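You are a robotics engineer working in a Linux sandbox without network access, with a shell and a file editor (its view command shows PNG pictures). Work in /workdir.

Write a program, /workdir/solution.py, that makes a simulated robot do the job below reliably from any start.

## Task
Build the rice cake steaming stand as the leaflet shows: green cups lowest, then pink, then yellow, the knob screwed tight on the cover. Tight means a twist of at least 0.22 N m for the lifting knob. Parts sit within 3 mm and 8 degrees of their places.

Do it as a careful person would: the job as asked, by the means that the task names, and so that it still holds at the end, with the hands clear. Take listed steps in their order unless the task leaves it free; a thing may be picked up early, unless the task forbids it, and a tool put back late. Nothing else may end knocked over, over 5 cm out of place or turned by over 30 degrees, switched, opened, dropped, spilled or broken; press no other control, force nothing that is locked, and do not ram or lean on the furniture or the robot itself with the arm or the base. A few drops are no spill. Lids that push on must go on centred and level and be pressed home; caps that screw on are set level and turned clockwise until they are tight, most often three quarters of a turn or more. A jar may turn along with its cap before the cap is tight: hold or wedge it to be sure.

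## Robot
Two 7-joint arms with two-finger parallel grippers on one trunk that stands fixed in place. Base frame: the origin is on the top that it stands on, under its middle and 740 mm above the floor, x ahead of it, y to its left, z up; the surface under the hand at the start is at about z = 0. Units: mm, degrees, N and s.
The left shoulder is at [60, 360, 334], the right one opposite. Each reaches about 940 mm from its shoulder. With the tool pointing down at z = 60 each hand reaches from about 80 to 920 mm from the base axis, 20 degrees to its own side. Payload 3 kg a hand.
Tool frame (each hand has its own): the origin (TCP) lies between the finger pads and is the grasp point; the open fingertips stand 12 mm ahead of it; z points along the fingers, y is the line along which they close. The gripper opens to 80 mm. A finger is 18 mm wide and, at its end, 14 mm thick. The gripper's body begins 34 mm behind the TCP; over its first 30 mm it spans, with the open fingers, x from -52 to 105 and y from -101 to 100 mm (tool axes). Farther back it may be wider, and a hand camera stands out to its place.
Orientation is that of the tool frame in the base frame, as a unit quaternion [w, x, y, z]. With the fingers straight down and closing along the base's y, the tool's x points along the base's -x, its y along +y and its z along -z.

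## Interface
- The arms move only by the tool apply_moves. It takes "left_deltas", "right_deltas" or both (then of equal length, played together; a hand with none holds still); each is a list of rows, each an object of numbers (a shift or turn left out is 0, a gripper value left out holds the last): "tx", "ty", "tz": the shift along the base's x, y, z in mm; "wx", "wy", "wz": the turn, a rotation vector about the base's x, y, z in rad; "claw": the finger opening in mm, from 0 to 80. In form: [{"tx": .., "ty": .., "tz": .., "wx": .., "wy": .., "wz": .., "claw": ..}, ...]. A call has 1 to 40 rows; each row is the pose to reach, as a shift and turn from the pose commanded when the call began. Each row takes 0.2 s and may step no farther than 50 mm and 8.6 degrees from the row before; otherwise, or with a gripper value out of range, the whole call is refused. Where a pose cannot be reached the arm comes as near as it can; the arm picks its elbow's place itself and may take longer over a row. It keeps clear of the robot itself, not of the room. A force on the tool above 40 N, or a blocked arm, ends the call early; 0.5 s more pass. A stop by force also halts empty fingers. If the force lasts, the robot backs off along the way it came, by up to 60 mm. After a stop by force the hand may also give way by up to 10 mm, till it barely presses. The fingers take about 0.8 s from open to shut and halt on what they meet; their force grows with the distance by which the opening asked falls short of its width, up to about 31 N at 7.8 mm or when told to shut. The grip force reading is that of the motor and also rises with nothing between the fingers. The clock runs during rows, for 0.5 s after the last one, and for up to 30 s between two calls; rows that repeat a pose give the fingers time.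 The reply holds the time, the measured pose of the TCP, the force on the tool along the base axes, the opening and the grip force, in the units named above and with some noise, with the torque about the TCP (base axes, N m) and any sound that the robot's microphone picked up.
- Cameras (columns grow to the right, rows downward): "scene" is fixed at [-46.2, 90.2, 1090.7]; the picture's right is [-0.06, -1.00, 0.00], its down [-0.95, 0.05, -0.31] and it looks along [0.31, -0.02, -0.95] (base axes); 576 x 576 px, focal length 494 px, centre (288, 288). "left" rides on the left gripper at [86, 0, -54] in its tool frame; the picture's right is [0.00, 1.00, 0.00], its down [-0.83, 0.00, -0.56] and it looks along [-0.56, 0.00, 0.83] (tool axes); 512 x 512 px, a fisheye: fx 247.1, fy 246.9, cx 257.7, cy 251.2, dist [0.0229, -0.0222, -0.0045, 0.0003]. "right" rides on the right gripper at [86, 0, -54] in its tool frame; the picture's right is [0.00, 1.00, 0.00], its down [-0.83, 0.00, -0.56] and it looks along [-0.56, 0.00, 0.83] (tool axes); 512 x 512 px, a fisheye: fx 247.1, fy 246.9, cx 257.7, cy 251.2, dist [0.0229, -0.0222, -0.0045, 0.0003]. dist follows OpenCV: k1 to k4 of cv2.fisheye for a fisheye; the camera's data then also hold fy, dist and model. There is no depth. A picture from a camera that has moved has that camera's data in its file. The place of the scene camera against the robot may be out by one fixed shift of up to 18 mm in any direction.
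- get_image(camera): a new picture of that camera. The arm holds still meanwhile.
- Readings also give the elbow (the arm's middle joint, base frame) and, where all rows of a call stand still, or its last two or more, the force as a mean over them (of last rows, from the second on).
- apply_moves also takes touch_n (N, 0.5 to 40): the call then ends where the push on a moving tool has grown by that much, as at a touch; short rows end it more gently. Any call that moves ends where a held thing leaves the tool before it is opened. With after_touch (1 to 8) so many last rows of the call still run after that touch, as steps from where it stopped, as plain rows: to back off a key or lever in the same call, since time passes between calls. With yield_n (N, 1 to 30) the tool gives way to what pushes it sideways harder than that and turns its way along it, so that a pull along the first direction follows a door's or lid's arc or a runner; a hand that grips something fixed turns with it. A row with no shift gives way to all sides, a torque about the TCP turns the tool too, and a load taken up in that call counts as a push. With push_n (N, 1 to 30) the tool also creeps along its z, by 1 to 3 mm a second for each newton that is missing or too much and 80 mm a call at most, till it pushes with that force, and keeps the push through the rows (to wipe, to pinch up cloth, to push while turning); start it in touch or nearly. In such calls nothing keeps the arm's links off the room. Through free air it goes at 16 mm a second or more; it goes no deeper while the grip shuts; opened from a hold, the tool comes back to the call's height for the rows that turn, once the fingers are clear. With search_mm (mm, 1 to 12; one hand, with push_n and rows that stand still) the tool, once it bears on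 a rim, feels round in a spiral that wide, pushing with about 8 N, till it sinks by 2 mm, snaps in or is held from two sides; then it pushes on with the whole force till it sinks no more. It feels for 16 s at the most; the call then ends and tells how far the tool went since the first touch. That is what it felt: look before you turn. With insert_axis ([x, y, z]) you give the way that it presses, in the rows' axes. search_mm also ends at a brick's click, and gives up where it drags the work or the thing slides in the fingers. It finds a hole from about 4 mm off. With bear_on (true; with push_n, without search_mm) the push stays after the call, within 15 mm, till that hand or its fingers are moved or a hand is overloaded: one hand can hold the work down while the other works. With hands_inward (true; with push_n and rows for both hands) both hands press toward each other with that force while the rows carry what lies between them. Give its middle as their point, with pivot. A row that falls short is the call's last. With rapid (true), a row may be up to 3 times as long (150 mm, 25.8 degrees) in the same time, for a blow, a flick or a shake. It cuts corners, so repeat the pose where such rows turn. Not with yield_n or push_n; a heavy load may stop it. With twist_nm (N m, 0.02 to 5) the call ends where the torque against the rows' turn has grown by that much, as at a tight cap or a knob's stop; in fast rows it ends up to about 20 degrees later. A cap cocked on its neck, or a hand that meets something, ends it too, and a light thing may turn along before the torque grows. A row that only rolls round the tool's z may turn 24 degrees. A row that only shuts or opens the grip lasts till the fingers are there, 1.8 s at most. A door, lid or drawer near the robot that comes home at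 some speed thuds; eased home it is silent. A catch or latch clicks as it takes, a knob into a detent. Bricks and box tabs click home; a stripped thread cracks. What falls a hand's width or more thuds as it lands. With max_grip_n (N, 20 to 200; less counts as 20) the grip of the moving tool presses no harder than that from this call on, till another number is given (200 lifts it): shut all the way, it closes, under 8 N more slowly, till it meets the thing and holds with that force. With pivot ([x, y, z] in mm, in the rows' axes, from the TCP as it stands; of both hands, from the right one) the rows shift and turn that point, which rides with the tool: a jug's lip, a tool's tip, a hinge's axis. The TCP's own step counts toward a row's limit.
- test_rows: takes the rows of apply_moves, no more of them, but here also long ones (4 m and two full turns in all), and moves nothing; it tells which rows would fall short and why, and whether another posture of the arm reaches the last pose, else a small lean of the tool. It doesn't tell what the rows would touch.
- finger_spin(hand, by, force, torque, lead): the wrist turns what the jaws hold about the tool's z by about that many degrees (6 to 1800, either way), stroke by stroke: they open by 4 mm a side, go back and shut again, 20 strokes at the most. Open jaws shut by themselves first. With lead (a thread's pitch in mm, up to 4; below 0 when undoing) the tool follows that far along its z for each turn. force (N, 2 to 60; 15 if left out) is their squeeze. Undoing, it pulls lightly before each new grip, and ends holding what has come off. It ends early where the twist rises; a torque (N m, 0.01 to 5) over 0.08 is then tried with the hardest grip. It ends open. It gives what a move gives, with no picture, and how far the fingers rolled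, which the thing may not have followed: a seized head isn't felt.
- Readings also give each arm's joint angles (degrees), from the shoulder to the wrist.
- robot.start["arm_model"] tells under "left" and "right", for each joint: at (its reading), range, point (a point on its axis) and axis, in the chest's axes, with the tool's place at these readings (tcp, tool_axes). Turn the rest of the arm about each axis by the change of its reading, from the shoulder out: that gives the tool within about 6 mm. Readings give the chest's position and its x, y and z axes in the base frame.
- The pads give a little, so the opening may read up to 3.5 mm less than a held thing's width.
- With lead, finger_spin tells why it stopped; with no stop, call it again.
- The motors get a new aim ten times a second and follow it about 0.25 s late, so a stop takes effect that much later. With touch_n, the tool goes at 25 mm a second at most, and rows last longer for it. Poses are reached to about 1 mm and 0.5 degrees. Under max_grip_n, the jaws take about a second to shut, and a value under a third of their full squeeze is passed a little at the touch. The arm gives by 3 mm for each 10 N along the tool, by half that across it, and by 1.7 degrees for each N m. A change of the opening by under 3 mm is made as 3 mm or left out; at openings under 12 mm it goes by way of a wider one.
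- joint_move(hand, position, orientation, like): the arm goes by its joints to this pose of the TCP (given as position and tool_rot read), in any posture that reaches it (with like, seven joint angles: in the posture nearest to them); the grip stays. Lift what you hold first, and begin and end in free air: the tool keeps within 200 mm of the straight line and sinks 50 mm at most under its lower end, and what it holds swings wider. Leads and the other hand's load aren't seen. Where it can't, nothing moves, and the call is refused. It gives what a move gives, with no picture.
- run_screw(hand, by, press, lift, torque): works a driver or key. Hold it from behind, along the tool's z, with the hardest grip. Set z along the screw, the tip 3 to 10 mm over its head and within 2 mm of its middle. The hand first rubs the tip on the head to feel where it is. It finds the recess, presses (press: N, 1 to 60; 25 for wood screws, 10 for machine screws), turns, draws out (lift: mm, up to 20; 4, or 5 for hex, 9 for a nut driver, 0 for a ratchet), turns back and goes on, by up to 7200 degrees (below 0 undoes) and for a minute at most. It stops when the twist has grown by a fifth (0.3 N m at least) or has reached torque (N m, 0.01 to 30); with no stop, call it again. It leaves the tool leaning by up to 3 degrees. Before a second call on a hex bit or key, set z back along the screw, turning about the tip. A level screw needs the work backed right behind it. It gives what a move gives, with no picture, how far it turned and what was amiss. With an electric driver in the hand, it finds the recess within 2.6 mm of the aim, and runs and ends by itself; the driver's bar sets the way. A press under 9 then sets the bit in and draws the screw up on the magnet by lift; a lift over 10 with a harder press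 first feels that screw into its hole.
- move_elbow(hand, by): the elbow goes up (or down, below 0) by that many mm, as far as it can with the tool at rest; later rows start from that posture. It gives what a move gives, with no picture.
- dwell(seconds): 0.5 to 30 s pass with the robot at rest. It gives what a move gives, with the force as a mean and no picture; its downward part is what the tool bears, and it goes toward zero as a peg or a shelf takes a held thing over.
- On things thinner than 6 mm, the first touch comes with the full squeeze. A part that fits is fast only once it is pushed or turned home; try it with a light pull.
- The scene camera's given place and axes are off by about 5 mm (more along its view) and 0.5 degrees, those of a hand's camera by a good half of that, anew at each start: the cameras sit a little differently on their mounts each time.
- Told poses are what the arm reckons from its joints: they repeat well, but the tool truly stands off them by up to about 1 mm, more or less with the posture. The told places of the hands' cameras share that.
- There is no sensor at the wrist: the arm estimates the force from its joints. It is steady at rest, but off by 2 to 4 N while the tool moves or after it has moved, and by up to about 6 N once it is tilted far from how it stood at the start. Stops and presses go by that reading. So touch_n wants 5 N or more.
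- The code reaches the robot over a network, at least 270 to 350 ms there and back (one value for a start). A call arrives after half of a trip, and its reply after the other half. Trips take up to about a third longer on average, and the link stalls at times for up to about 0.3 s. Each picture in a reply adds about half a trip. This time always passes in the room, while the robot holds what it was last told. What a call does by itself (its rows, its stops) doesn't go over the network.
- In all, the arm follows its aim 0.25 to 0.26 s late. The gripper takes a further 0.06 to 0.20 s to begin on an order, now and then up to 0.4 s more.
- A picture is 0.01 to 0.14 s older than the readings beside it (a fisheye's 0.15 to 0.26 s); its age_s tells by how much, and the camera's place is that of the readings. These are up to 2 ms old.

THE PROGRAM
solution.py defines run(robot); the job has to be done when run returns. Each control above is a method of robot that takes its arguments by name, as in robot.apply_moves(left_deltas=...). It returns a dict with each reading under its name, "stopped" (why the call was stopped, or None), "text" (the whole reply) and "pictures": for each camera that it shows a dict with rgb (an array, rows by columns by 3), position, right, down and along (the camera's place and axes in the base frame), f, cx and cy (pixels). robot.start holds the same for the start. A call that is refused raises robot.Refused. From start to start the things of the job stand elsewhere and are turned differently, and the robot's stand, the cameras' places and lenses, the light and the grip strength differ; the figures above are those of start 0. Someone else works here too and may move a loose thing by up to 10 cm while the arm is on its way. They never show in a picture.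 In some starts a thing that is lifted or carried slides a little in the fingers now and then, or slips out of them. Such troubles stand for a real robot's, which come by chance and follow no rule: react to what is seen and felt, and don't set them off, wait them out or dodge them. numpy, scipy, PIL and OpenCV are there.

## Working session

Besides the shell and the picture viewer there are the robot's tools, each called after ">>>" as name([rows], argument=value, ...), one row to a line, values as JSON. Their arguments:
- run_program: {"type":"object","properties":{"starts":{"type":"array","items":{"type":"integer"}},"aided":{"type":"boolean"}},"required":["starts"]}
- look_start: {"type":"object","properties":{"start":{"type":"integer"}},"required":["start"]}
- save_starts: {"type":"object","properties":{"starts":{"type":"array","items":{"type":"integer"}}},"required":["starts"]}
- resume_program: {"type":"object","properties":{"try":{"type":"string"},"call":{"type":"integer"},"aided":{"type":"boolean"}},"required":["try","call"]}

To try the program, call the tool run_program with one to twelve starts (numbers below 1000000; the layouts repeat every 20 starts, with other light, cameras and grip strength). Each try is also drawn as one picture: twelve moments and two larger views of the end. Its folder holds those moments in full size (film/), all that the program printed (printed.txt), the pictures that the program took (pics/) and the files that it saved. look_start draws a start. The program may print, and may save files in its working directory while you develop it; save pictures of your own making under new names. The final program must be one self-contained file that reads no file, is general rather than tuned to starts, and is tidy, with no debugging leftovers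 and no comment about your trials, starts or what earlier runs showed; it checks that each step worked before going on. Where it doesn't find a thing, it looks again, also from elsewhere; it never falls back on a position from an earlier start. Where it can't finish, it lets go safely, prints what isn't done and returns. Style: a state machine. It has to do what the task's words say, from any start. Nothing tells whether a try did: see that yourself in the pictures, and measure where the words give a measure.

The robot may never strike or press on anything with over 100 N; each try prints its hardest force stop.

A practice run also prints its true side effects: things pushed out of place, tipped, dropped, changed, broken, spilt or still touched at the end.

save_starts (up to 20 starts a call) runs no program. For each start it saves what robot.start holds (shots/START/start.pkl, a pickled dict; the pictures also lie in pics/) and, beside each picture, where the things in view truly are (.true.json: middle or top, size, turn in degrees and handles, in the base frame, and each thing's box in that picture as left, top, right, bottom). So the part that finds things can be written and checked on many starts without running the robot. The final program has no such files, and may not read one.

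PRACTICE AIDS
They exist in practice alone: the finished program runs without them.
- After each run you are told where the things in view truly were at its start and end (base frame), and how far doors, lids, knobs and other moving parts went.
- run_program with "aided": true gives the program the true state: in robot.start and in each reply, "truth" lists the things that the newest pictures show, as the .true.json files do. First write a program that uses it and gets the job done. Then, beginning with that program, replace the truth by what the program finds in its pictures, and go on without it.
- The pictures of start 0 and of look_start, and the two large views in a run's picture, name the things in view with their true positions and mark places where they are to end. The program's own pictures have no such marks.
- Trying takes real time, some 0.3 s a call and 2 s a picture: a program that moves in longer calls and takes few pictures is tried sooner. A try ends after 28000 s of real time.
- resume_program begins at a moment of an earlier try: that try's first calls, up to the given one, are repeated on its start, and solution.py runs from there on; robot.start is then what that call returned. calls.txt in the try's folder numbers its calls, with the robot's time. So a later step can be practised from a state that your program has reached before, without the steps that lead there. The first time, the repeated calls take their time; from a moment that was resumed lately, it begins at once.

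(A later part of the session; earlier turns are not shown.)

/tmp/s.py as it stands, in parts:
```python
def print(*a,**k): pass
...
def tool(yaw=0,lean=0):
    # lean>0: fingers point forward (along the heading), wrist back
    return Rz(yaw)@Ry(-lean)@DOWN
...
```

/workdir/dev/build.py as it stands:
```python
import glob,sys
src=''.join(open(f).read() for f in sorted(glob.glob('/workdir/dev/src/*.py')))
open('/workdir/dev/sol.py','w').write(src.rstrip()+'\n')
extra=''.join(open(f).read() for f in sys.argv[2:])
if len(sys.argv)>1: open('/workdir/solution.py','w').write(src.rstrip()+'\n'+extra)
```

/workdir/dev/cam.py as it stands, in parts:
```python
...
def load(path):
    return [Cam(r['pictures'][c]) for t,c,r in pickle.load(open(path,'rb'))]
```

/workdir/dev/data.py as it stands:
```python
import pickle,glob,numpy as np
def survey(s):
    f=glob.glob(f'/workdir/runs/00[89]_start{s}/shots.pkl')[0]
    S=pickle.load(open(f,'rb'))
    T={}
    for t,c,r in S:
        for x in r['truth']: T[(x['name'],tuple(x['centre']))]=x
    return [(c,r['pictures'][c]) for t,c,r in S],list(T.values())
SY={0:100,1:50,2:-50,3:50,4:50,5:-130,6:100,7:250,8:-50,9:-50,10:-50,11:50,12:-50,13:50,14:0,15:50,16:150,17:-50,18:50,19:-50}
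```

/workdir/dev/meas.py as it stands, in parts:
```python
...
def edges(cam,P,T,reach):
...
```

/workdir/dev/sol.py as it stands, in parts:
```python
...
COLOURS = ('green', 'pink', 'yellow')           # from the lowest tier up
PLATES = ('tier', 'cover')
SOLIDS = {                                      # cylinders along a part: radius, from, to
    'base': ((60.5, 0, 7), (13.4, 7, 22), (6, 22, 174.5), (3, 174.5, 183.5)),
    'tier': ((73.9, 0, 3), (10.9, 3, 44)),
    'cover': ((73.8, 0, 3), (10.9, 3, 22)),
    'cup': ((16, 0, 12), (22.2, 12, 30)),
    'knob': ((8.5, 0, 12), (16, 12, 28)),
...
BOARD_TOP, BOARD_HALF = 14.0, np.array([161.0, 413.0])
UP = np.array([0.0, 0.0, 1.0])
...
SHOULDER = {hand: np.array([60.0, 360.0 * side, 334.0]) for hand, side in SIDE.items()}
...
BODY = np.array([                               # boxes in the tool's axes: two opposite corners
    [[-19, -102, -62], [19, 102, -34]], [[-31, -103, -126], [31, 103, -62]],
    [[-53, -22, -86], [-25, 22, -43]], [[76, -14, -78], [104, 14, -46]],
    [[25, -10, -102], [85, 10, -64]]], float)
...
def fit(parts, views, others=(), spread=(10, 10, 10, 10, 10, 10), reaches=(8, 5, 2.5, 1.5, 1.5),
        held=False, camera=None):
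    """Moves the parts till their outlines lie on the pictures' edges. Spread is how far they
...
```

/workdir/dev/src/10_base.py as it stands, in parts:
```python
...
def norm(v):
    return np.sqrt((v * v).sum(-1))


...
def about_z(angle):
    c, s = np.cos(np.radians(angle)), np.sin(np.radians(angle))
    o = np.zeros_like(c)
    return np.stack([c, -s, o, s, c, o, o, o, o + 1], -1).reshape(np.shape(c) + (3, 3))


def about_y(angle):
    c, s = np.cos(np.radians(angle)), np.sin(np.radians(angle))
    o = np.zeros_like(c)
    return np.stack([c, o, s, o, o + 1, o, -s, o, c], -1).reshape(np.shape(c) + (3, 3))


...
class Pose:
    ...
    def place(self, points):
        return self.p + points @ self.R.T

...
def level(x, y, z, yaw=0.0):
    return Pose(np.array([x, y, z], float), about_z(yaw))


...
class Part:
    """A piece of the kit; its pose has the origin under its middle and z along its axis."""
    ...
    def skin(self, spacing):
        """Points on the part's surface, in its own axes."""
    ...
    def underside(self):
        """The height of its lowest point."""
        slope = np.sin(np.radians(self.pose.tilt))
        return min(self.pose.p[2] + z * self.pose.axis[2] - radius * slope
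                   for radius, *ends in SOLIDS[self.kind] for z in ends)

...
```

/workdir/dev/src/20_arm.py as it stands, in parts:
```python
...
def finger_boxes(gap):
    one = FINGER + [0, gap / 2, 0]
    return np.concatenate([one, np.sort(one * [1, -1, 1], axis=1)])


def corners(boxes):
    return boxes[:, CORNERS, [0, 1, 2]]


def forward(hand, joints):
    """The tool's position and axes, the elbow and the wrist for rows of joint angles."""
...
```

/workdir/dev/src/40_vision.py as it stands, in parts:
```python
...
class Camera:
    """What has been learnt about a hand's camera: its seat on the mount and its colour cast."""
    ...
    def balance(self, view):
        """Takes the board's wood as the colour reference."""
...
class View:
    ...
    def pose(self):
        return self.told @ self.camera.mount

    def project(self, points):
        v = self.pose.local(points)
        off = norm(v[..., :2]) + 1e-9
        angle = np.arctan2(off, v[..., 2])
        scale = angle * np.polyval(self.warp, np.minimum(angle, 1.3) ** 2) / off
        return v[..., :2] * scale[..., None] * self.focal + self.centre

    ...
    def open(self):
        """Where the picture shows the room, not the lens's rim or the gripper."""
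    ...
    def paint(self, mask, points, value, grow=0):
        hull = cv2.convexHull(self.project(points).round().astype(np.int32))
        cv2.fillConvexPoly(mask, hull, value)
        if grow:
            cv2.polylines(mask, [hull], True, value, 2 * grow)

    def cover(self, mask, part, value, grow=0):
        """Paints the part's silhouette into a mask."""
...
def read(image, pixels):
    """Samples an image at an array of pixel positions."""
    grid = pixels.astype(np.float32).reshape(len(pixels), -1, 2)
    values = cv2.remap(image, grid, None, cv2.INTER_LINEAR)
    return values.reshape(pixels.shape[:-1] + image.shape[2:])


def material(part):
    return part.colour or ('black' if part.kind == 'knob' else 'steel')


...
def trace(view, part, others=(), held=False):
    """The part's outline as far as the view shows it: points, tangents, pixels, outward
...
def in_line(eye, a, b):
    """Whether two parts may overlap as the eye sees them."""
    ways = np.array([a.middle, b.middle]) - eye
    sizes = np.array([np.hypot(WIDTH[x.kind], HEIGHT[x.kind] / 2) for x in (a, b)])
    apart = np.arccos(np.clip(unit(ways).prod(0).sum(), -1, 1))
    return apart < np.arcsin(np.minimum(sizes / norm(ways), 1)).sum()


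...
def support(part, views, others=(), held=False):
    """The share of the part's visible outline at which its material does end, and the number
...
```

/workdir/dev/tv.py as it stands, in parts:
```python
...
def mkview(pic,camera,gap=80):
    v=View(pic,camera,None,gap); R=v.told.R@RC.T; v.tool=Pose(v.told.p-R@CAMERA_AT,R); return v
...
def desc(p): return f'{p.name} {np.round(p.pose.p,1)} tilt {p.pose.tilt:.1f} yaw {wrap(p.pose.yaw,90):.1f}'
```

View /tmp/a.png

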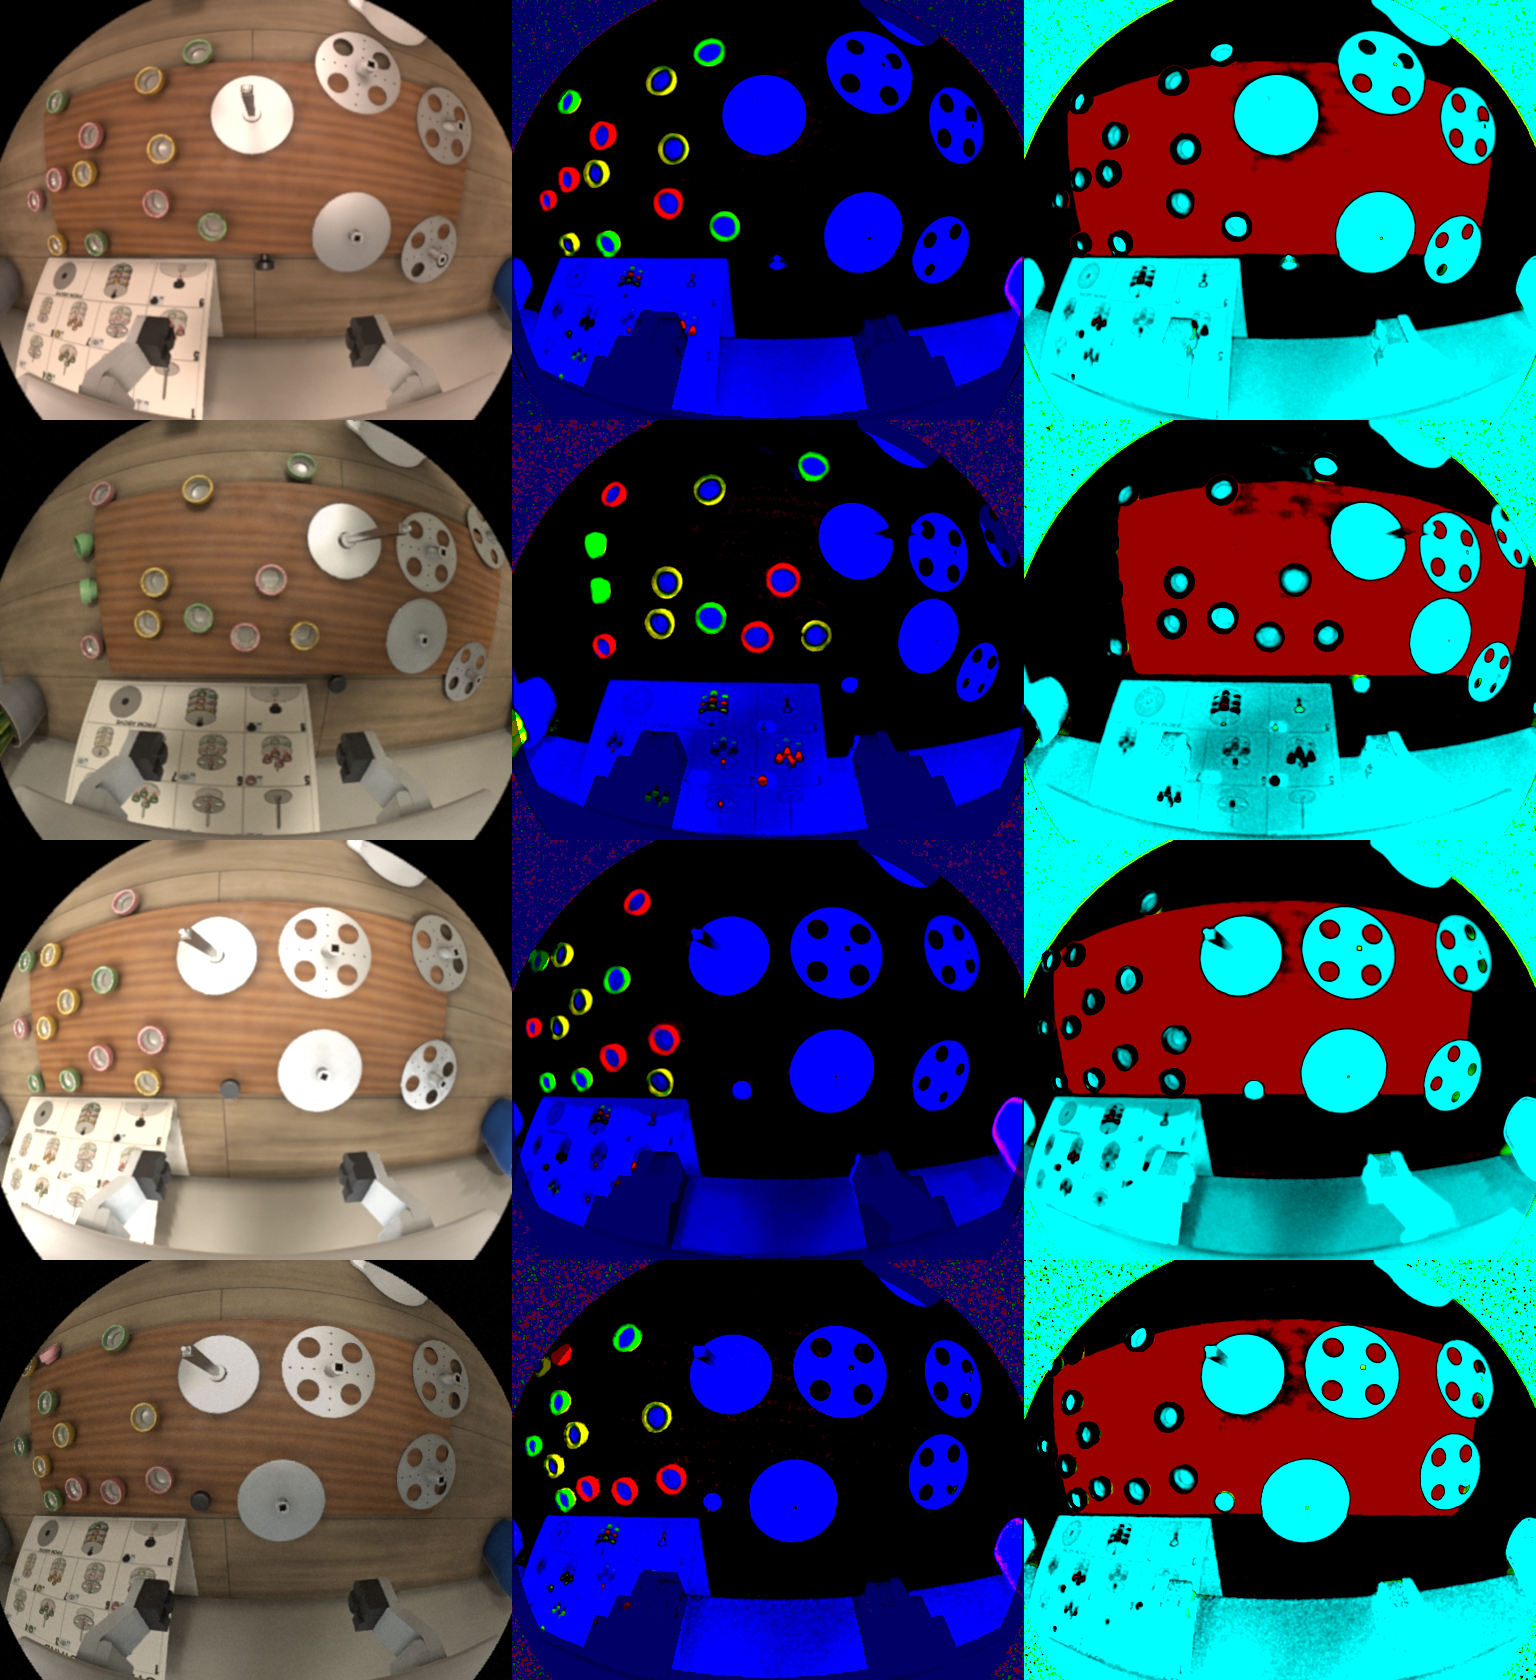

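```bash
cd /workdir/dev; cat > src/30_room.py <<'E'
# ---------------------------------------------------------------- the room

class Room:
    """The furniture, placed by the wooden board, and the distance that an arm keeps from it."""

    def __init__(self, board, tripod):
        self.board = np.asarray(board, float)
        x, y = self.board
        slope = np.linspace([x + 172, 0, 0], [x + 322, 0, 262], 22)
        self.leaflet = (slope[:, None] + np.linspace([0, y - 492, 0], [0, y - 64, 0], 30)).reshape(-1, 3)
        self.posts = [(x + 245, y + side * 760, 90, 520) for side in (1, -1)]       # x, y, radius, top
        self.posts += [(-10, 0, 100, 120), (-30, 0, 70, 2000), (*tripod[:2], 70, 2000)]
        self.walls = x + 360, y - 865, y + 865

    def floor(self, points, margin=0.0):
        on_board = (np.abs(points[..., :2] - self.board) < BOARD_HALF + margin).all(-1)
        return BOARD_TOP * on_board

    def free_of_walls(self, points):
        """The distance of points from the walls and from the things that stand like posts."""
        x, y, z = np.moveaxis(points, -1, 0)
        gaps = [np.maximum(self.walls[0] - x, z - 300), y - self.walls[1], self.walls[2] - y]
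        gaps += [np.maximum(np.hypot(x - px, y - py) - radius, z - top) for px, py, radius, top in self.posts]
        return np.min(gaps, axis=0)


def box_distance(points, boxes):
    beyond = np.maximum(boxes[:, None, 0] - points, points - boxes[:, None, 1])
    return (norm(np.maximum(beyond, 0)) + np.minimum(beyond.max(-1), 0)).min(initial=1e3)


def cylinder_distance(points, radius, low, high):
    aside, beyond = norm(points[:, :2]) - radius, np.maximum(low - points[:, 2], points[:, 2] - high)
    return (np.hypot(np.maximum(aside, 0), np.maximum(beyond, 0))
            + np.minimum(np.maximum(aside, beyond), 0)).min(initial=1e3)


def links(hand, joints):
    """Balls that fill an arm from its shoulder to its gripper: centres and radii."""
    tcp, R, elbow, wrist = forward(hand, joints)
    chain = [np.broadcast_to(SHOULDER[hand], tcp.shape), elbow, wrist, tcp - R[..., 2] * 207,
             tcp - R[..., 2] * 150]
    centres = [a + (b - a) * share for a, b, count in zip(chain, chain[1:], (4, 6, 2, 1))
               for share in np.arange(1, count + 1) / count]
    return np.stack(centres, -2), np.array([80.0] * 4 + [75, 70, 70, 75, 75, 70] + [60, 55, 52])


class Obstacles:
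    """All that one arm and its load have to keep clear of."""

    def __init__(self, room, parts, other_hand, other_joints, gap, load=None):
        self.room, self.load = room, load
        self.boxes = np.concatenate([BODY, finger_boxes(gap)])
        self.points = np.concatenate([room.leaflet] + [x.pose.place(x.skin(7)) for x in parts])
        self.hull = corners(self.boxes).reshape(-1, 3)
        self.load_hull = load.pose.place(load.skin(15)) if load else np.zeros((0, 3))
        columns = [(s[0], s[1], z) for s in SHOULDER.values() for z in np.arange(0, 340, 40)]
        self.columns = np.array(columns), np.where(np.array(columns)[:, 2] < 200, 78.0, 95.0)
        centres, radii = links(other_hand, other_joints)
        tcp, R = forward(other_hand, other_joints)[:2]
        gripper = Pose(tcp, R).place(np.array([[0, -65, -60], [0, 65, -60], [0, 0, -30], [60, 0, -70]]))
        self.other = np.r_[centres, gripper], np.r_[radii, [62.0] * 4]

    def for_tool(self, tool, load_too=True):
        """The clearance of the gripper and of what it holds from things, the bench aside."""
        near = tool.local(self.points[norm(self.points - tool.p) < 240])
        gap = min(box_distance(near, self.boxes), cylinder_distance(near, 52, -260, -100))
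        hull = self.hull
        if self.load and load_too:
            local = self.load.pose.local(near)
            gap = min(gap, *(cylinder_distance(local, *solid) for solid in SOLIDS[self.load.kind]))
            hull = np.r_[hull, self.load_hull]
        hull = tool.place(hull)
        for centres, radii in (self.columns, self.other):
            gap = min(gap, (norm(hull[:, None] - centres) - radii).min())
        return min(gap, self.room.free_of_walls(hull).min())

    def over_bench(self, tool):
        """The gripper's height over the table or the board."""
        hull = tool.place(self.hull)
        return (hull[:, 2] - self.room.floor(hull, 5)).min()

    def lowest(self, tool):
        return tool.place(np.r_[self.hull, self.load_hull])[:, 2].min()

    def for_arm(self, hand, joints):
        """The clearance of the arm's links, for rows of joint angles."""
        centres, radii = links(hand, joints)
        gaps = np.minimum(self.room.free_of_walls(centres), centres[..., 2] - 60)
        tall = self.points[self.points[:, 2] > 60][::4]
        gaps = np.minimum(gaps, norm(centres[..., None, :] - tall).min(-1))
        gaps = np.minimum(gaps, (norm(centres[..., None, :] - self.other[0]) - self.other[1]).min(-1))
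        own = (norm(centres[..., 9:, None, :] - self.columns[0]) - self.columns[1]).min(-1)
        return np.minimum((gaps - radii).min(-1), (own - radii[9:]).min(-1))


E
cat > src/45_find.py <<'E'
# ---------------------------------------------------------------- finding things

CELL = 3.0


def bench_grid(y, half_length):
    xs, ys = np.meshgrid(np.arange(110, 725, CELL), np.arange(y - half_length, y + half_length, CELL))
    return np.stack([xs, ys, 0 * xs], -1)


def from_above(views, grid, images, masks):
    """Lays one image for each view on a level grid; the nearest view counts most. Gives values
    from -1 to 1, and 0 where nothing is seen."""
    total, weights = 0.0, 1e-9
    for view, image, mask in zip(views, images, masks):
        pixels = view.project(grid)
        sight = grid - view.pose.p
        weight = read(mask, pixels) * (sight[..., 2] < -0.3 * norm(sight)) * (400 / norm(sight)) ** 6
        total, weights = total + weight * (2 * read(image, pixels) - 1), weights + weight
    return (total / weights).astype(np.float32)


def find_board(views):
    grid = bench_grid(0, 900) + BOARD_TOP * UP
    bare = [v.open * (sum(v.tint(name) for name in ('black', *COLOURS)) < 0.3) for v in views]
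    wood = from_above(views, grid, [v.tint('wood') for v in views], [m.astype(np.uint8) for m in bare])
    size = tuple(int(n) for n in 2 * (BOARD_HALF // CELL) + 1)
    match = cv2.boxFilter(wood, -1, size, borderType=cv2.BORDER_CONSTANT)
    return grid.reshape(-1, 3)[match.argmax(), :2] if match.max() > 0.3 else None


def best_views(views, point, count):
    """The views that show a point best."""
    def remoteness(view):
        off_centre = norm(view.project(point) - view.centre) / 258
        return norm(point - view.pose.p) * (1 + off_centre ** 4)

    showing = [v for v in views if read(v.open, v.project(point[None]))[0]]
    return sorted(showing, key=remoteness)[:count]


def bore_yaw(part, views, others, held=False):
    """Turns a plate or the base about its axis till its square stands on the pictures' edges."""
    start, scores = part.pose, []
    angles = np.arange(-45, 45, 3.0)
    for angle in angles:
        part.pose, score = start @ level(0, 0, 0, angle), 0
        for view in views:
            _, _, pixels, normals, ends = trace(view, part, others, held)
            if not ends.all():
                across = pixels[~ends, None] + np.array([[-0.8], [0.8]]) * normals[~ends, None]
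                score += np.sqrt(norm(np.diff(read(view.contrast, across), axis=1))).sum()
        scores.append(score)
    part.pose = start @ level(0, 0, 0, angles[np.argmax(scores)])


def resting(kind, colour, R, view, point, floor):
    """A part that rests on the floor, with the given axes, where the view sees the point."""
    part = Part(kind, Pose(np.zeros(3), R), colour)
    rise = floor - part.underside()
    eye = view.pose.p
    mark = part.pose.p if kind in (*PLATES, 'base') else part.middle
    seen_at = eye + (point - eye) * (mark[2] + rise + 3 - eye[2]) / (point[2] - eye[2])
    part.pose += np.r_[seen_at[:2] - mark[:2], rise]
    return part


def silhouette_match(part, views, others):
    """The share of the material close around a part that the part accounts for."""
    inside = around = 0.0
    for view in views:
        mask = np.zeros_like(view.open)
        view.cover(mask, part, 1, 2 + int(2000 / norm(part.middle - view.pose.p)))
        view.cover(mask, part, 2, 1)
        for other in others:
            if other is not part and in_line(view.pose.p, other, part):
                view.cover(mask, other, 0, 1)
        tint = view.tint(material(part))[(mask * view.open) > 0]
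        inside, around = inside + tint @ (mask[(mask * view.open) > 0] == 2), around + tint.sum()
    return inside / (around + 1e-6)


def identify(kind, colour, point, views, others, floors, thorough=False):
    """Tries a kind of part in the ways that it can lie at a point; gives the best one and its mark."""
    views = best_views(views, point, 3)
    if not views:
        return None, 0
    flat = kind in (*PLATES, 'base')
    spread = (12, 12, 2, 2, 2, 20) if kind == 'base' else (12, 12, 5, 12, 12, 20)

    def tried(axes, reaches):
        results = []
        for R, floor in itertools.product(axes, floors):
            part = resting(kind, colour, R, views[0], point, floor)
            fit([part], views, others, spread, reaches)
            results.append((part, mark(part)))
        return sorted(results, key=lambda result: -result[1])

    def mark(part):
        share, count = support(part, views, others)
        astray = min(abs(part.underside() - floor) for floor in (0, BOARD_TOP, *floors))
        share *= min(1, count / (50 if flat else 25)) * np.clip(1.4 - astray / 20, 0, 1)
        return share if flat else share * silhouette_match(part, views, others) ** 2

    yaws = (0, 22, 45, 67) if kind == 'tier' else (0,)
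    results = tried([about_z(yaw) for yaw in yaws], (12, 8, 5, 3.5, 2.5, 1.5))
    if not flat and (thorough or results[0][1] < 0.8 or results[0][0].pose.tilt > 12):
        axes = [about_z(way) @ about_y(tilt) for tilt in (50, 90, 130) for way in range(0, 360, 45)]
        for part, _ in tried(axes + [about_y(180)], (8, 5, 3.5))[:4]:
            fit([part], views, others, spread, (5, 3.5, 2.5, 1.5))
            results.append((part, mark(part)))
    return max(results, key=lambda result: result[1])


def discover(views, room, known, wanted):
    """Finds parts that the known ones do not account for. Wanted is a list of (kind, colour)."""
    found, wanted = [], list(wanted)
    masks = [view.open.copy() for view in views]

    def blank(part):
        for view, mask in zip(views, masks):
            view.cover(mask, part, 0, 3)

    for view, mask in zip(views, masks):
        for strip in np.array_split(room.leaflet.reshape(22, 30, 3), 6, axis=1):
            view.paint(mask, strip.reshape(-1, 3), 0, 8)
    for part in known:
        blank(part)
    grid = bench_grid(room.board[1], 660)
    searches = [('steel', 18, 72, 0.45, [('tier', ''), ('cover', ''), ('base', '')])]
    searches += [(colour, 32, 24, 0.1, [('cup', colour)]) for colour in COLOURS]
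    searches += [('black', 24, 15, 0.45, [('knob', '')])]
    for tint, height, radius, least, sorts in searches:
        tried = np.zeros(grid.shape[:2], bool)
        offsets = CELL * np.hypot(*np.mgrid[-32:33, -32:33])
        core, halo = offsets < radius, (offsets > radius + 5) & (offsets < radius + 14)
        kernel = (core / core.sum() - (tint not in COLOURS) * 0.7 * halo / halo.sum()).astype(np.float32)
        for _ in range(12):
            if not any(sort in wanted for sort in sorts):
                break
            amount = from_above(views, grid + height * UP, [v.tint(tint) for v in views], masks)
            amount = np.where(amount == 0, 0, (amount + 1) / 2)
            match = np.where(tried, 0, cv2.filter2D(amount, -1, kernel))
            if match.max() < least:
                break
            point = grid.reshape(-1, 3)[match.argmax()] + height * UP
            tried |= norm(grid[..., :2] - point[:2]) < 1.2 * radius
            floors = {float(room.floor(point, margin)) for margin in (-15, 15)}
            for sort in sorts:
                part, mark = identify(*sort, point, views, known + found, floors)
                if mark > (0.7 if tint == 'steel' else 0.4):
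                    if sort in wanted:
                        wanted.remove(sort)
                        found.append(part)
                    blank(part)
                    part.mark = mark
                    break
    return found


E
python3 build.py; cat > t_find.py <<'E'
from tv import *
import time,sys
KIT=[('base','')]+[('tier','')]*3+[('cover',''),('knob','')]+[('cup',c) for c in COLOURS for _ in range(4)]
def load_survey(s):
    V,T=survey(s); cams={'left':Camera(),'right':Camera()}
    views=[mkview(p,cams[h]) for h,p in V[:6]]
    cams['left'].balance(views[3]); cams['right'].balance(views[5])
    return views,cams,T
if __name__=='__main__':
  for s in map(int,sys.argv[1:]):
    views,cams,T=load_survey(s); t=time.time()
    b=find_board([views[3],views[5]]); room=Room(b,[0,0]); F=discover(views,room,[],KIT); dt=time.time()-t
    out=[]
    for x in T:
        c=np.array(x['centre']); m=[p for p in F if p.kind==x['name'].split()[-1] and (p.kind!='cup' or p.colour==x['name'].split()[0])]
        p=min(m,key=lambda p:norm(p.middle-c),default=None)
        if p is None or norm(p.middle-c)>12 or abs(p.pose.tilt-x['tilt'])>8 or p.mark<.6: out.append(f"{x['name']} {c} t{x['tilt']} -> {desc(p) if p else None} {p.mark if p else 0:.2f}")
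    print(s,b-[0,SY[s]],len(F),f'{dt:.1f}s',[f'{desc(p)} {p.mark:.2f}' for p in F if p.kind in('base','knob')],*out,sep=' | ',flush=True)
E
export OMP_NUM_THREADS=1; (python3 t_find.py 0 1 2 3 4 5 6 7 8 9 > /tmp/o1 2>&1 &  python3 t_find.py 10 11 12 13 14 15 16 17 18 19 > /tmp/o2 2>&1; wait); cat /tmp/o1 /tmp/o2
```

```text
0 | [371. -10.] | 18 | 8.5s | ['base [300.8  97.7  16.1] tilt 1.4 yaw -2.0 0.82', 'knob [471.4  50.4  14.9] tilt 4.0 yaw -0.4 0.75'] | green cake cup [300. -22.  29.] t0 -> green cup [294.3 -16.2  24.3] tilt 10.0 yaw 0.6 0.84 | pink cake cup [455. -35.  29.] t0 -> pink cup [433.3 -38.6  53.5] tilt 111.0 yaw 17.6 0.79 | pink cake cup [187.  44.  15.] t0 -> pink cup [180.3  56.1  42.9] tilt 143.5 yaw 22.2 0.86 | yellow cake cup [381. -20.  29.] t0 -> yellow cup [378.  -14.4  23.5] tilt 8.9 yaw 0.1 0.88 | yellow cake cup [ 370. -191.   29.] t0 -> yellow cup [ 372.7 -193.8   21.2] tilt 16.1 yaw -8.7 0.81
1 | [374.  -8.] | 18 | 9.0s | ['base [304.4  50.   12.1] tilt 0.7 yaw 1.3 0.97', 'knob [516.3  66.8   9.4] tilt 5.1 yaw 0.0 0.96'] | green cake cup [ 505. -399.   15.] t0 -> green cup [ 5.071e+02 -3.997e+02  1.000e-01] tilt 10.4 yaw 0.8 0.85 | pink cake cup [430. -55.  29.] t0 -> pink cup [413.6 -60.1  44.5] tilt 123.0 yaw 10.9 0.76 | pink cake cup [ 189. -104.   15.] t0 -> pink cup [ 183.4 -104.6   -4.2] tilt 10.1 yaw -0.3 0.87 | yellow cake cup [ 245. -271.   29.] t0 -> yellow cup [ 231.3 -272.5   18.7] tilt 39.3 yaw 0.8 0.61 | yellow cake cup [ 385. -298.   29.] t0 -> yellow cup [ 370.  -303.4   49.8] tilt 133.6 yaw 16.8 0.70 | yellow cake cup [503. -73.  29.] t0 -> yellow cup [489.1 -73.9  46.7] tilt 133.7 yaw -6.6 0.70 | yellow cake cup [ 346. -224.   29.] t0 -> yellow cup [ 332.  -231.5   49.6] tilt 132.3 yaw 28.3 0.79
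2 | [377.  -4.] | 18 | 5.7s | ['base [305.6 -53.4  11.6] tilt 0.4 yaw -0.2 1.00', 'knob [518.9 -54.2  10.1] tilt 3.4 yaw 0.4 0.94'] | green cake cup [ 191. -107.   15.] t0 -> green cup [ 205.7 -102.1   31.8] tilt 129.5 yaw 31.6 0.85 | pink cake cup [ 454. -119.   29.] t0 -> pink cup [ 457.6 -124.9   12.5] tilt 9.5 yaw 0.7 0.86 | yellow cake cup [ 293. -278.   29.] t0 -> yellow cup [ 308.  -278.5   45. ] tilt 134.5 yaw 10.4 0.80 | yellow cake cup [ 341. -355.   29.] t0 -> yellow cup [ 355.5 -353.1   44.1] tilt 131.8 yaw 22.8 0.81
3 | [374.  -5.] | 18 | 4.8s | ['base [305.7  48.9  17.8] tilt 0.1 yaw -9.6 1.00', 'knob [557.8  44.9   2.1] tilt 6.0 yaw 0.2 0.92'] | green cake cup [232. -67.  29.] t0 -> green cup [229.7 -66.8  17.1] tilt 9.0 yaw 0.6 0.89 | pink cake cup [ 431. -163.   29.] t0 -> pink cup [ 433.3 -164.7   17.3] tilt 8.3 yaw 0.8 0.88 | yellow cake cup [ 200. -354.   19.] t54 -> yellow cup [ 216.  -353.4   16.9] tilt 74.4 yaw 1.0 0.95
4 | [374.  -2.] | 18 | 7.9s | ['base [305.6  50.6  13.5] tilt 0.1 yaw -1.5 1.00', 'knob [502.   30.3  14.7] tilt 1.8 yaw -0.1 0.87'] | green cake cup [193. -58.  19.] t55 -> green cup [209.4 -57.6  13. ] tilt 77.3 yaw -3.7 0.94 | pink cake cup [390. -68.  29.] t0 -> pink cup [376.2 -69.   48.3] tilt 137.4 yaw 3.9 0.81 | pink cake cup [ 455. -163.   29.] t0 -> pink cup [ 465.1 -163.3   51.2] tilt 148.1 yaw 2.4 0.82 | yellow cake cup [ 235. -388.   19.] t54 -> yellow cup [ 219.7 -391.4   30. ] tilt 141.4 yaw 3.1 0.86 | yellow cake cup [ 514. -129.   29.] t0 -> yellow cup [ 492.8 -130.7   34.1] tilt 94.0 yaw 0.7 0.79
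5 | [374. -23.] | 18 | 8.7s | ['base [ 306.7 -147.2   15.2] tilt 0.1 yaw 2.8 1.00', 'knob [ 482.7 -151.9   12.7] tilt 0.5 yaw -0.2 0.95'] | yellow cake cup [ 192. -490.   19.] t54 -> yellow cup [ 183.3 -497.    31.8] tilt 138.9 yaw -33.0 0.93 | yellow cake cup [ 494. -454.   29.] t0 -> yellow cup [ 505.3 -455.    17.9] tilt 28.2 yaw -7.2 0.78
6 | [377.  -7.] | 18 | 6.0s | ['base [306.3 102.3  14.7] tilt 0.3 yaw 5.6 1.00', 'knob [538.1 123.9  11.3] tilt 78.0 yaw -3.2 0.68'] | yellow cake cup [238. -53.  29.] t0 -> yellow cup [254.2 -50.6  50.9] tilt 131.4 yaw -3.6 0.77
7 | [377.  -7.] | 18 | 7.7s | ['base [306.2 247.4  11.7] tilt 0.6 yaw 0.3 0.97', 'knob [551.  254.5  -5.3] tilt 2.4 yaw -0.1 0.98'] | green cake cup [187. 179.  15.] t0 -> green cup [206.8 177.4  25.5] tilt 112.1 yaw 2.3 0.88 | green cake cup [ 370. -185.   19.] t56 -> green cup [ 386.3 -189.6   28.7] tilt 129.5 yaw -4.6 0.88 | green cake cup [ 283. -189.   20.] t40 -> green cup [ 302.7 -191.3   27.6] tilt 120.6 yaw 3.4 0.91 | yellow cake cup [232.  28.  29.] t0 -> yellow cup [229.5  25.   11.3] tilt 12.3 yaw 0.8 0.83 | yellow cake cup [457. 187.  29.] t0 -> yellow cup [445.1 187.7  51.6] tilt 141.0 yaw -8.1 0.83
8 | [380.  -4.] | 18 | 6.7s | ['base [310.3 -51.   15.4] tilt 0.6 yaw -3.2 0.73', 'knob [479.6 -34.6  14.2] tilt 2.8 yaw -0.2 0.73'] | green cake cup [ 228. -176.   29.] t0 -> green cup [ 216.9 -172.9   12.1] tilt 38.6 yaw -9.4 0.66 | yellow cake cup [ 250. -330.   29.] t0 -> yellow cup [ 269.  -329.1   50. ] tilt 138.6 yaw 3.4 0.76
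9 | [371.  -4.] | 18 | 5.8s | ['base [301.9 -49.1  16.9] tilt 1.1 yaw -0.6 0.93', 'knob [505.6 -65.   14.5] tilt 4.6 yaw -0.0 0.99'] | green cake cup [ 199. -189.   19.] t55 -> green cup [ 194.5 -172.1   30.5] tilt 132.0 yaw -2.8 0.87 | pink cake cup [ 196. -265.   19.] t54 -> pink cup [ 209.3 -263.5   23.2] tilt 87.5 yaw -4.8 0.87
10 | [371. -10.] | 18 | 5.1s | ['base [302.7 -51.3  15.6] tilt 0.2 yaw 1.1 1.00', 'knob [506.1 -86.5  12.1] tilt 2.5 yaw 0.2 0.98'] | green cake cup [ 375. -409.   29.] t0 -> green cup [ 370.4 -414.9   13.5] tilt 8.2 yaw -0.2 0.85 | pink cake cup [ 474. -183.   29.] t0 -> pink cup [ 475.4 -188.8   14.7] tilt 10.4 yaw -0.4 0.84 | pink cake cup [ 282. -358.   29.] t0 -> pink cup [ 273.5 -361.9   13. ] tilt 10.5 yaw -0.8 0.80 | pink cake cup [ 473. -270.   29.] t0 -> pink cup [ 473.  -271.8   13.9] tilt 9.4 yaw -0.8 0.86 | yellow cake cup [ 449. -360.   29.] t0 -> yellow cup [ 455.4 -357.7   52.9] tilt 145.3 yaw 38.1 0.82 | yellow cake cup [ 352. -337.   29.] t0 -> yellow cup [ 358.9 -332.7   52.8] tilt 144.6 yaw 23.7 0.84
11 | [377.  -5.] | 18 | 7.8s | ['base [303.9  52.5  14.4] tilt 0.9 yaw 3.5 0.91', 'knob [501.9  18.5  11.5] tilt 2.3 yaw -0.1 0.93'] | pink cake cup [463. -47.  29.] t0 -> pink cup [469.  -43.6  13.6] tilt 13.4 yaw -0.8 0.85 | pink cake cup [ 199. -291.   19.] t55 -> pink cup [ 202.5 -303.9   29.2] tilt 136.2 yaw 10.5 0.98 | yellow cake cup [ 199. -366.   16.] t4 -> yellow cup [ 219.1 -362.1   22.1] tilt 99.5 yaw 13.2 0.83 | yellow cake cup [363. -62.  29.] t0 -> yellow cup [350.6 -65.8  49.7] tilt 137.0 yaw 28.6 0.81
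12 | [374.  -1.] | 18 | 6.2s | ['base [303.4 -48.2  16.2] tilt 1.3 yaw -3.0 0.88', 'knob [521.8 -14.4  15.9] tilt 2.9 yaw 0.3 0.85'] | green cake cup [ 186. -163.   15.] t0 -> green cup [ 204.3 -168.8   36.1] tilt 118.8 yaw -27.4 0.89 | pink cake cup [ 259. -169.   29.] t0 -> pink cup [ 270.9 -174.9   55.8] tilt 137.4 yaw -22.3 0.80 | yellow cake cup [ 242. -382.   29.] t0 -> yellow cup [ 235.7 -380.8   13.8] tilt 9.1 yaw 0.7 0.82 | yellow cake cup [ 425. -115.   29.] t0 -> yellow cup [ 411.  -107.3   55.1] tilt 129.6 yaw -27.3 0.81
13 | [374. -11.] | 18 | 9.2s | ['base [304.9  49.8  12.3] tilt 0.9 yaw -2.4 0.97', 'knob [490.9  78.4  11.2] tilt 2.3 yaw -0.1 0.87'] | green cake cup [198.   2.  16.] t4 -> green cup [198.2  14.4  35.1] tilt 142.8 yaw -8.8 0.82 | green cake cup [ 199. -131.   19.] t55 -> green cup [ 197.5 -116.    31.3] tilt 137.3 yaw -15.8 0.88 | pink cake cup [ 261. -299.   29.] t0 -> pink cup [ 276.8 -302.1   50.9] tilt 121.4 yaw -8.3 0.81 | yellow cake cup [ 357. -399.   15.] t0 -> yellow cup [ 360.6 -394.6    5. ] tilt 15.4 yaw -41.8 0.69
14 | [377.   0.] | 18 | 12.1s | ['base [305.8   3.3  12.1] tilt 1.1 yaw -5.6 0.85', 'knob [612.1  12.8  24.2] tilt 174.7 yaw 27.1 0.84'] | green cake cup [ 193. -144.   19.] t55 -> green cup [ 214.4 -140.3   10.3] tilt 79.0 yaw 5.2 0.83 | pink cake cup [ 199. -334.   19.] t54 -> pink cup [ 220.  -333.6   12.2] tilt 80.4 yaw -6.0 0.92 | pink cake cup [457. -68.  29.] t0 -> pink cup [466.5 -63.   52. ] tilt 156.2 yaw -42.7 0.76 | yellow cake cup [ 247. -245.   29.] t0 -> yellow cup [ 266.3 -238.    45.1] tilt 132.7 yaw 14.1 0.82 | yellow cake cup [ 377. -303.   29.] t0 -> yellow cup [ 369.2 -305.    48.2] tilt 144.0 yaw 17.1 0.85 | yellow cake cup [ 371. -442.   19.] t55 -> yellow cup [ 386.5 -439.8   26.5] tilt 136.3 yaw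 22.0 0.75 | yellow cake cup [ 340. -111.   29.] t0 -> yellow cup [ 331.1 -112.3   46.8] tilt 138.9 yaw 13.1 0.78
15 | [377.  -2.] | 18 | 6.9s | ['base [306.4  48.5  14.8] tilt 0.6 yaw 0.3 1.00', 'knob [481.2   7.4  12.9] tilt 3.2 yaw 0.2 0.94'] | green cake cup [ 191. -359.   19.] t55 -> green cup [ 209.6 -358.    12.2] tilt 76.2 yaw 4.3 0.88 | pink cake cup [ 473. -124.   29.] t0 -> pink cup [ 455.8 -125.4   44.8] tilt 116.9 yaw 0.1 0.85
16 | [374.  -6.] | 18 | 10.0s | ['base [303.8 150.1  15.9] tilt 0.6 yaw -1.2 0.98', 'knob [447.  116.3  15.9] tilt 1.2 yaw -0.2 0.87'] | green cake cup [261. -21.  29.] t0 -> green cup [266.6 -33.8  50.6] tilt 123.2 yaw 33.9 0.83 | green cake cup [395.  38.  29.] t0 -> green cup [381.6  52.1  54. ] tilt 130.6 yaw 39.6 0.88 | green cake cup [ 236. -287.   19.] t54 -> green cup [ 223.8 -286.8   43.5] tilt 163.2 yaw -30.5 0.87 | pink cake cup [484.   2.  29.] t0 -> pink cup [485.7   1.5  19.3] tilt 11.4 yaw 0.6 0.81 | pink cake cup [ 252. -176.   29.] t0 -> pink cup [ 263.5 -178.1   53.5] tilt 131.1 yaw -17.3 0.81 | yellow cake cup [193.  63.  19.] t55 -> yellow cup [208.5  59.9  27. ] tilt 91.5 yaw -5.8 0.83 | yellow cake cup [460. -65.  29.] t0 -> yellow cup [466.8 -68.1  56.3] tilt 141.1 yaw -32.6 0.80 | yellow cake cup [ 370. -141.   29.] t0 -> yellow cup [ 378.4 -142.9   55.8] tilt 143.5 yaw -20.5 0.80
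17 | [377.  -1.] | 18 | 7.5s | ['base [306.7 -46.6  18. ] tilt 0.5 yaw 1.1 1.00', 'knob [460.7 -27.1  16.2] tilt 6.7 yaw -0.4 0.92'] | green cake cup [ 315. -487.   20.] t38 -> green cup [ 324.6 -498.3   32.5] tilt 138.3 yaw 36.6 0.88 | pink cake cup [ 186. -216.   15.] t0 -> pink cup [ 205.8 -214.1   31.5] tilt 111.9 yaw -7.0 0.93 | yellow cake cup [ 197. -374.   20.] t38 -> yellow cup [ 184.8 -369.7   36.6] tilt 139.3 yaw -4.9 0.94 | yellow cake cup [ 482. -461.   29.] t0 -> yellow cup [ 491.3 -447.1   51.8] tilt 138.5 yaw -27.3 0.78
18 | [377.  -5.] | 18 | 6.2s | ['base [307.4  49.5  15.1] tilt 1.1 yaw 2.4 0.99', 'knob [522.7  41.8  11.8] tilt 3.6 yaw -0.3 0.90'] | pink cake cup [366. -83.  29.] t0 -> pink cup [355.7 -88.6  52.1] tilt 138.2 yaw 29.9 0.83 | yellow cake cup [188.  89.  15.] t0 -> yellow cup [186.9  85.2  -1.1] tilt 12.1 yaw 0.3 0.59 | yellow cake cup [ 456. -385.   19.] t54 -> yellow cup [ 472.6 -390.6   31.6] tilt 141.9 yaw -9.7 0.89 | yellow cake cup [ 376. -164.   29.] t0 -> yellow cup [ 364.9 -165.6   51.8] tilt 137.9 yaw 7.3 0.83
19 | [380.   5.] | 18 | 8.4s | ['base [307.6 -45.7  13. ] tilt 0.7 yaw -1.6 0.78', 'knob [476.3 -50.7  46.2] tilt 126.2 yaw 4.5 0.70'] | green cake cup [ 433. -127.   29.] t0 -> green cup [ 419.7 -119.2   55.2] tilt 122.2 yaw -26.8 0.70 | green cake cup [ 231. -178.   29.] t0 -> green cup [ 250.6 -183.6   55.1] tilt 133.0 yaw -24.8 0.82 | pink cake cup [ 400. -191.   29.] t0 -> pink cup [ 401.1 -198.1   25.7] tilt 31.4 yaw 0.3 0.73 | yellow cake cup [ 248. -351.   29.] t0 -> yellow cup [ 246.6 -345.8    8.4] tilt 8.4 yaw -0.7 0.79 | yellow cake cup [ 455. -419.   29.] t0 -> yellow cup [ 467.2 -412.2   11.4] tilt 25.6 yaw 4.9 0.78
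```

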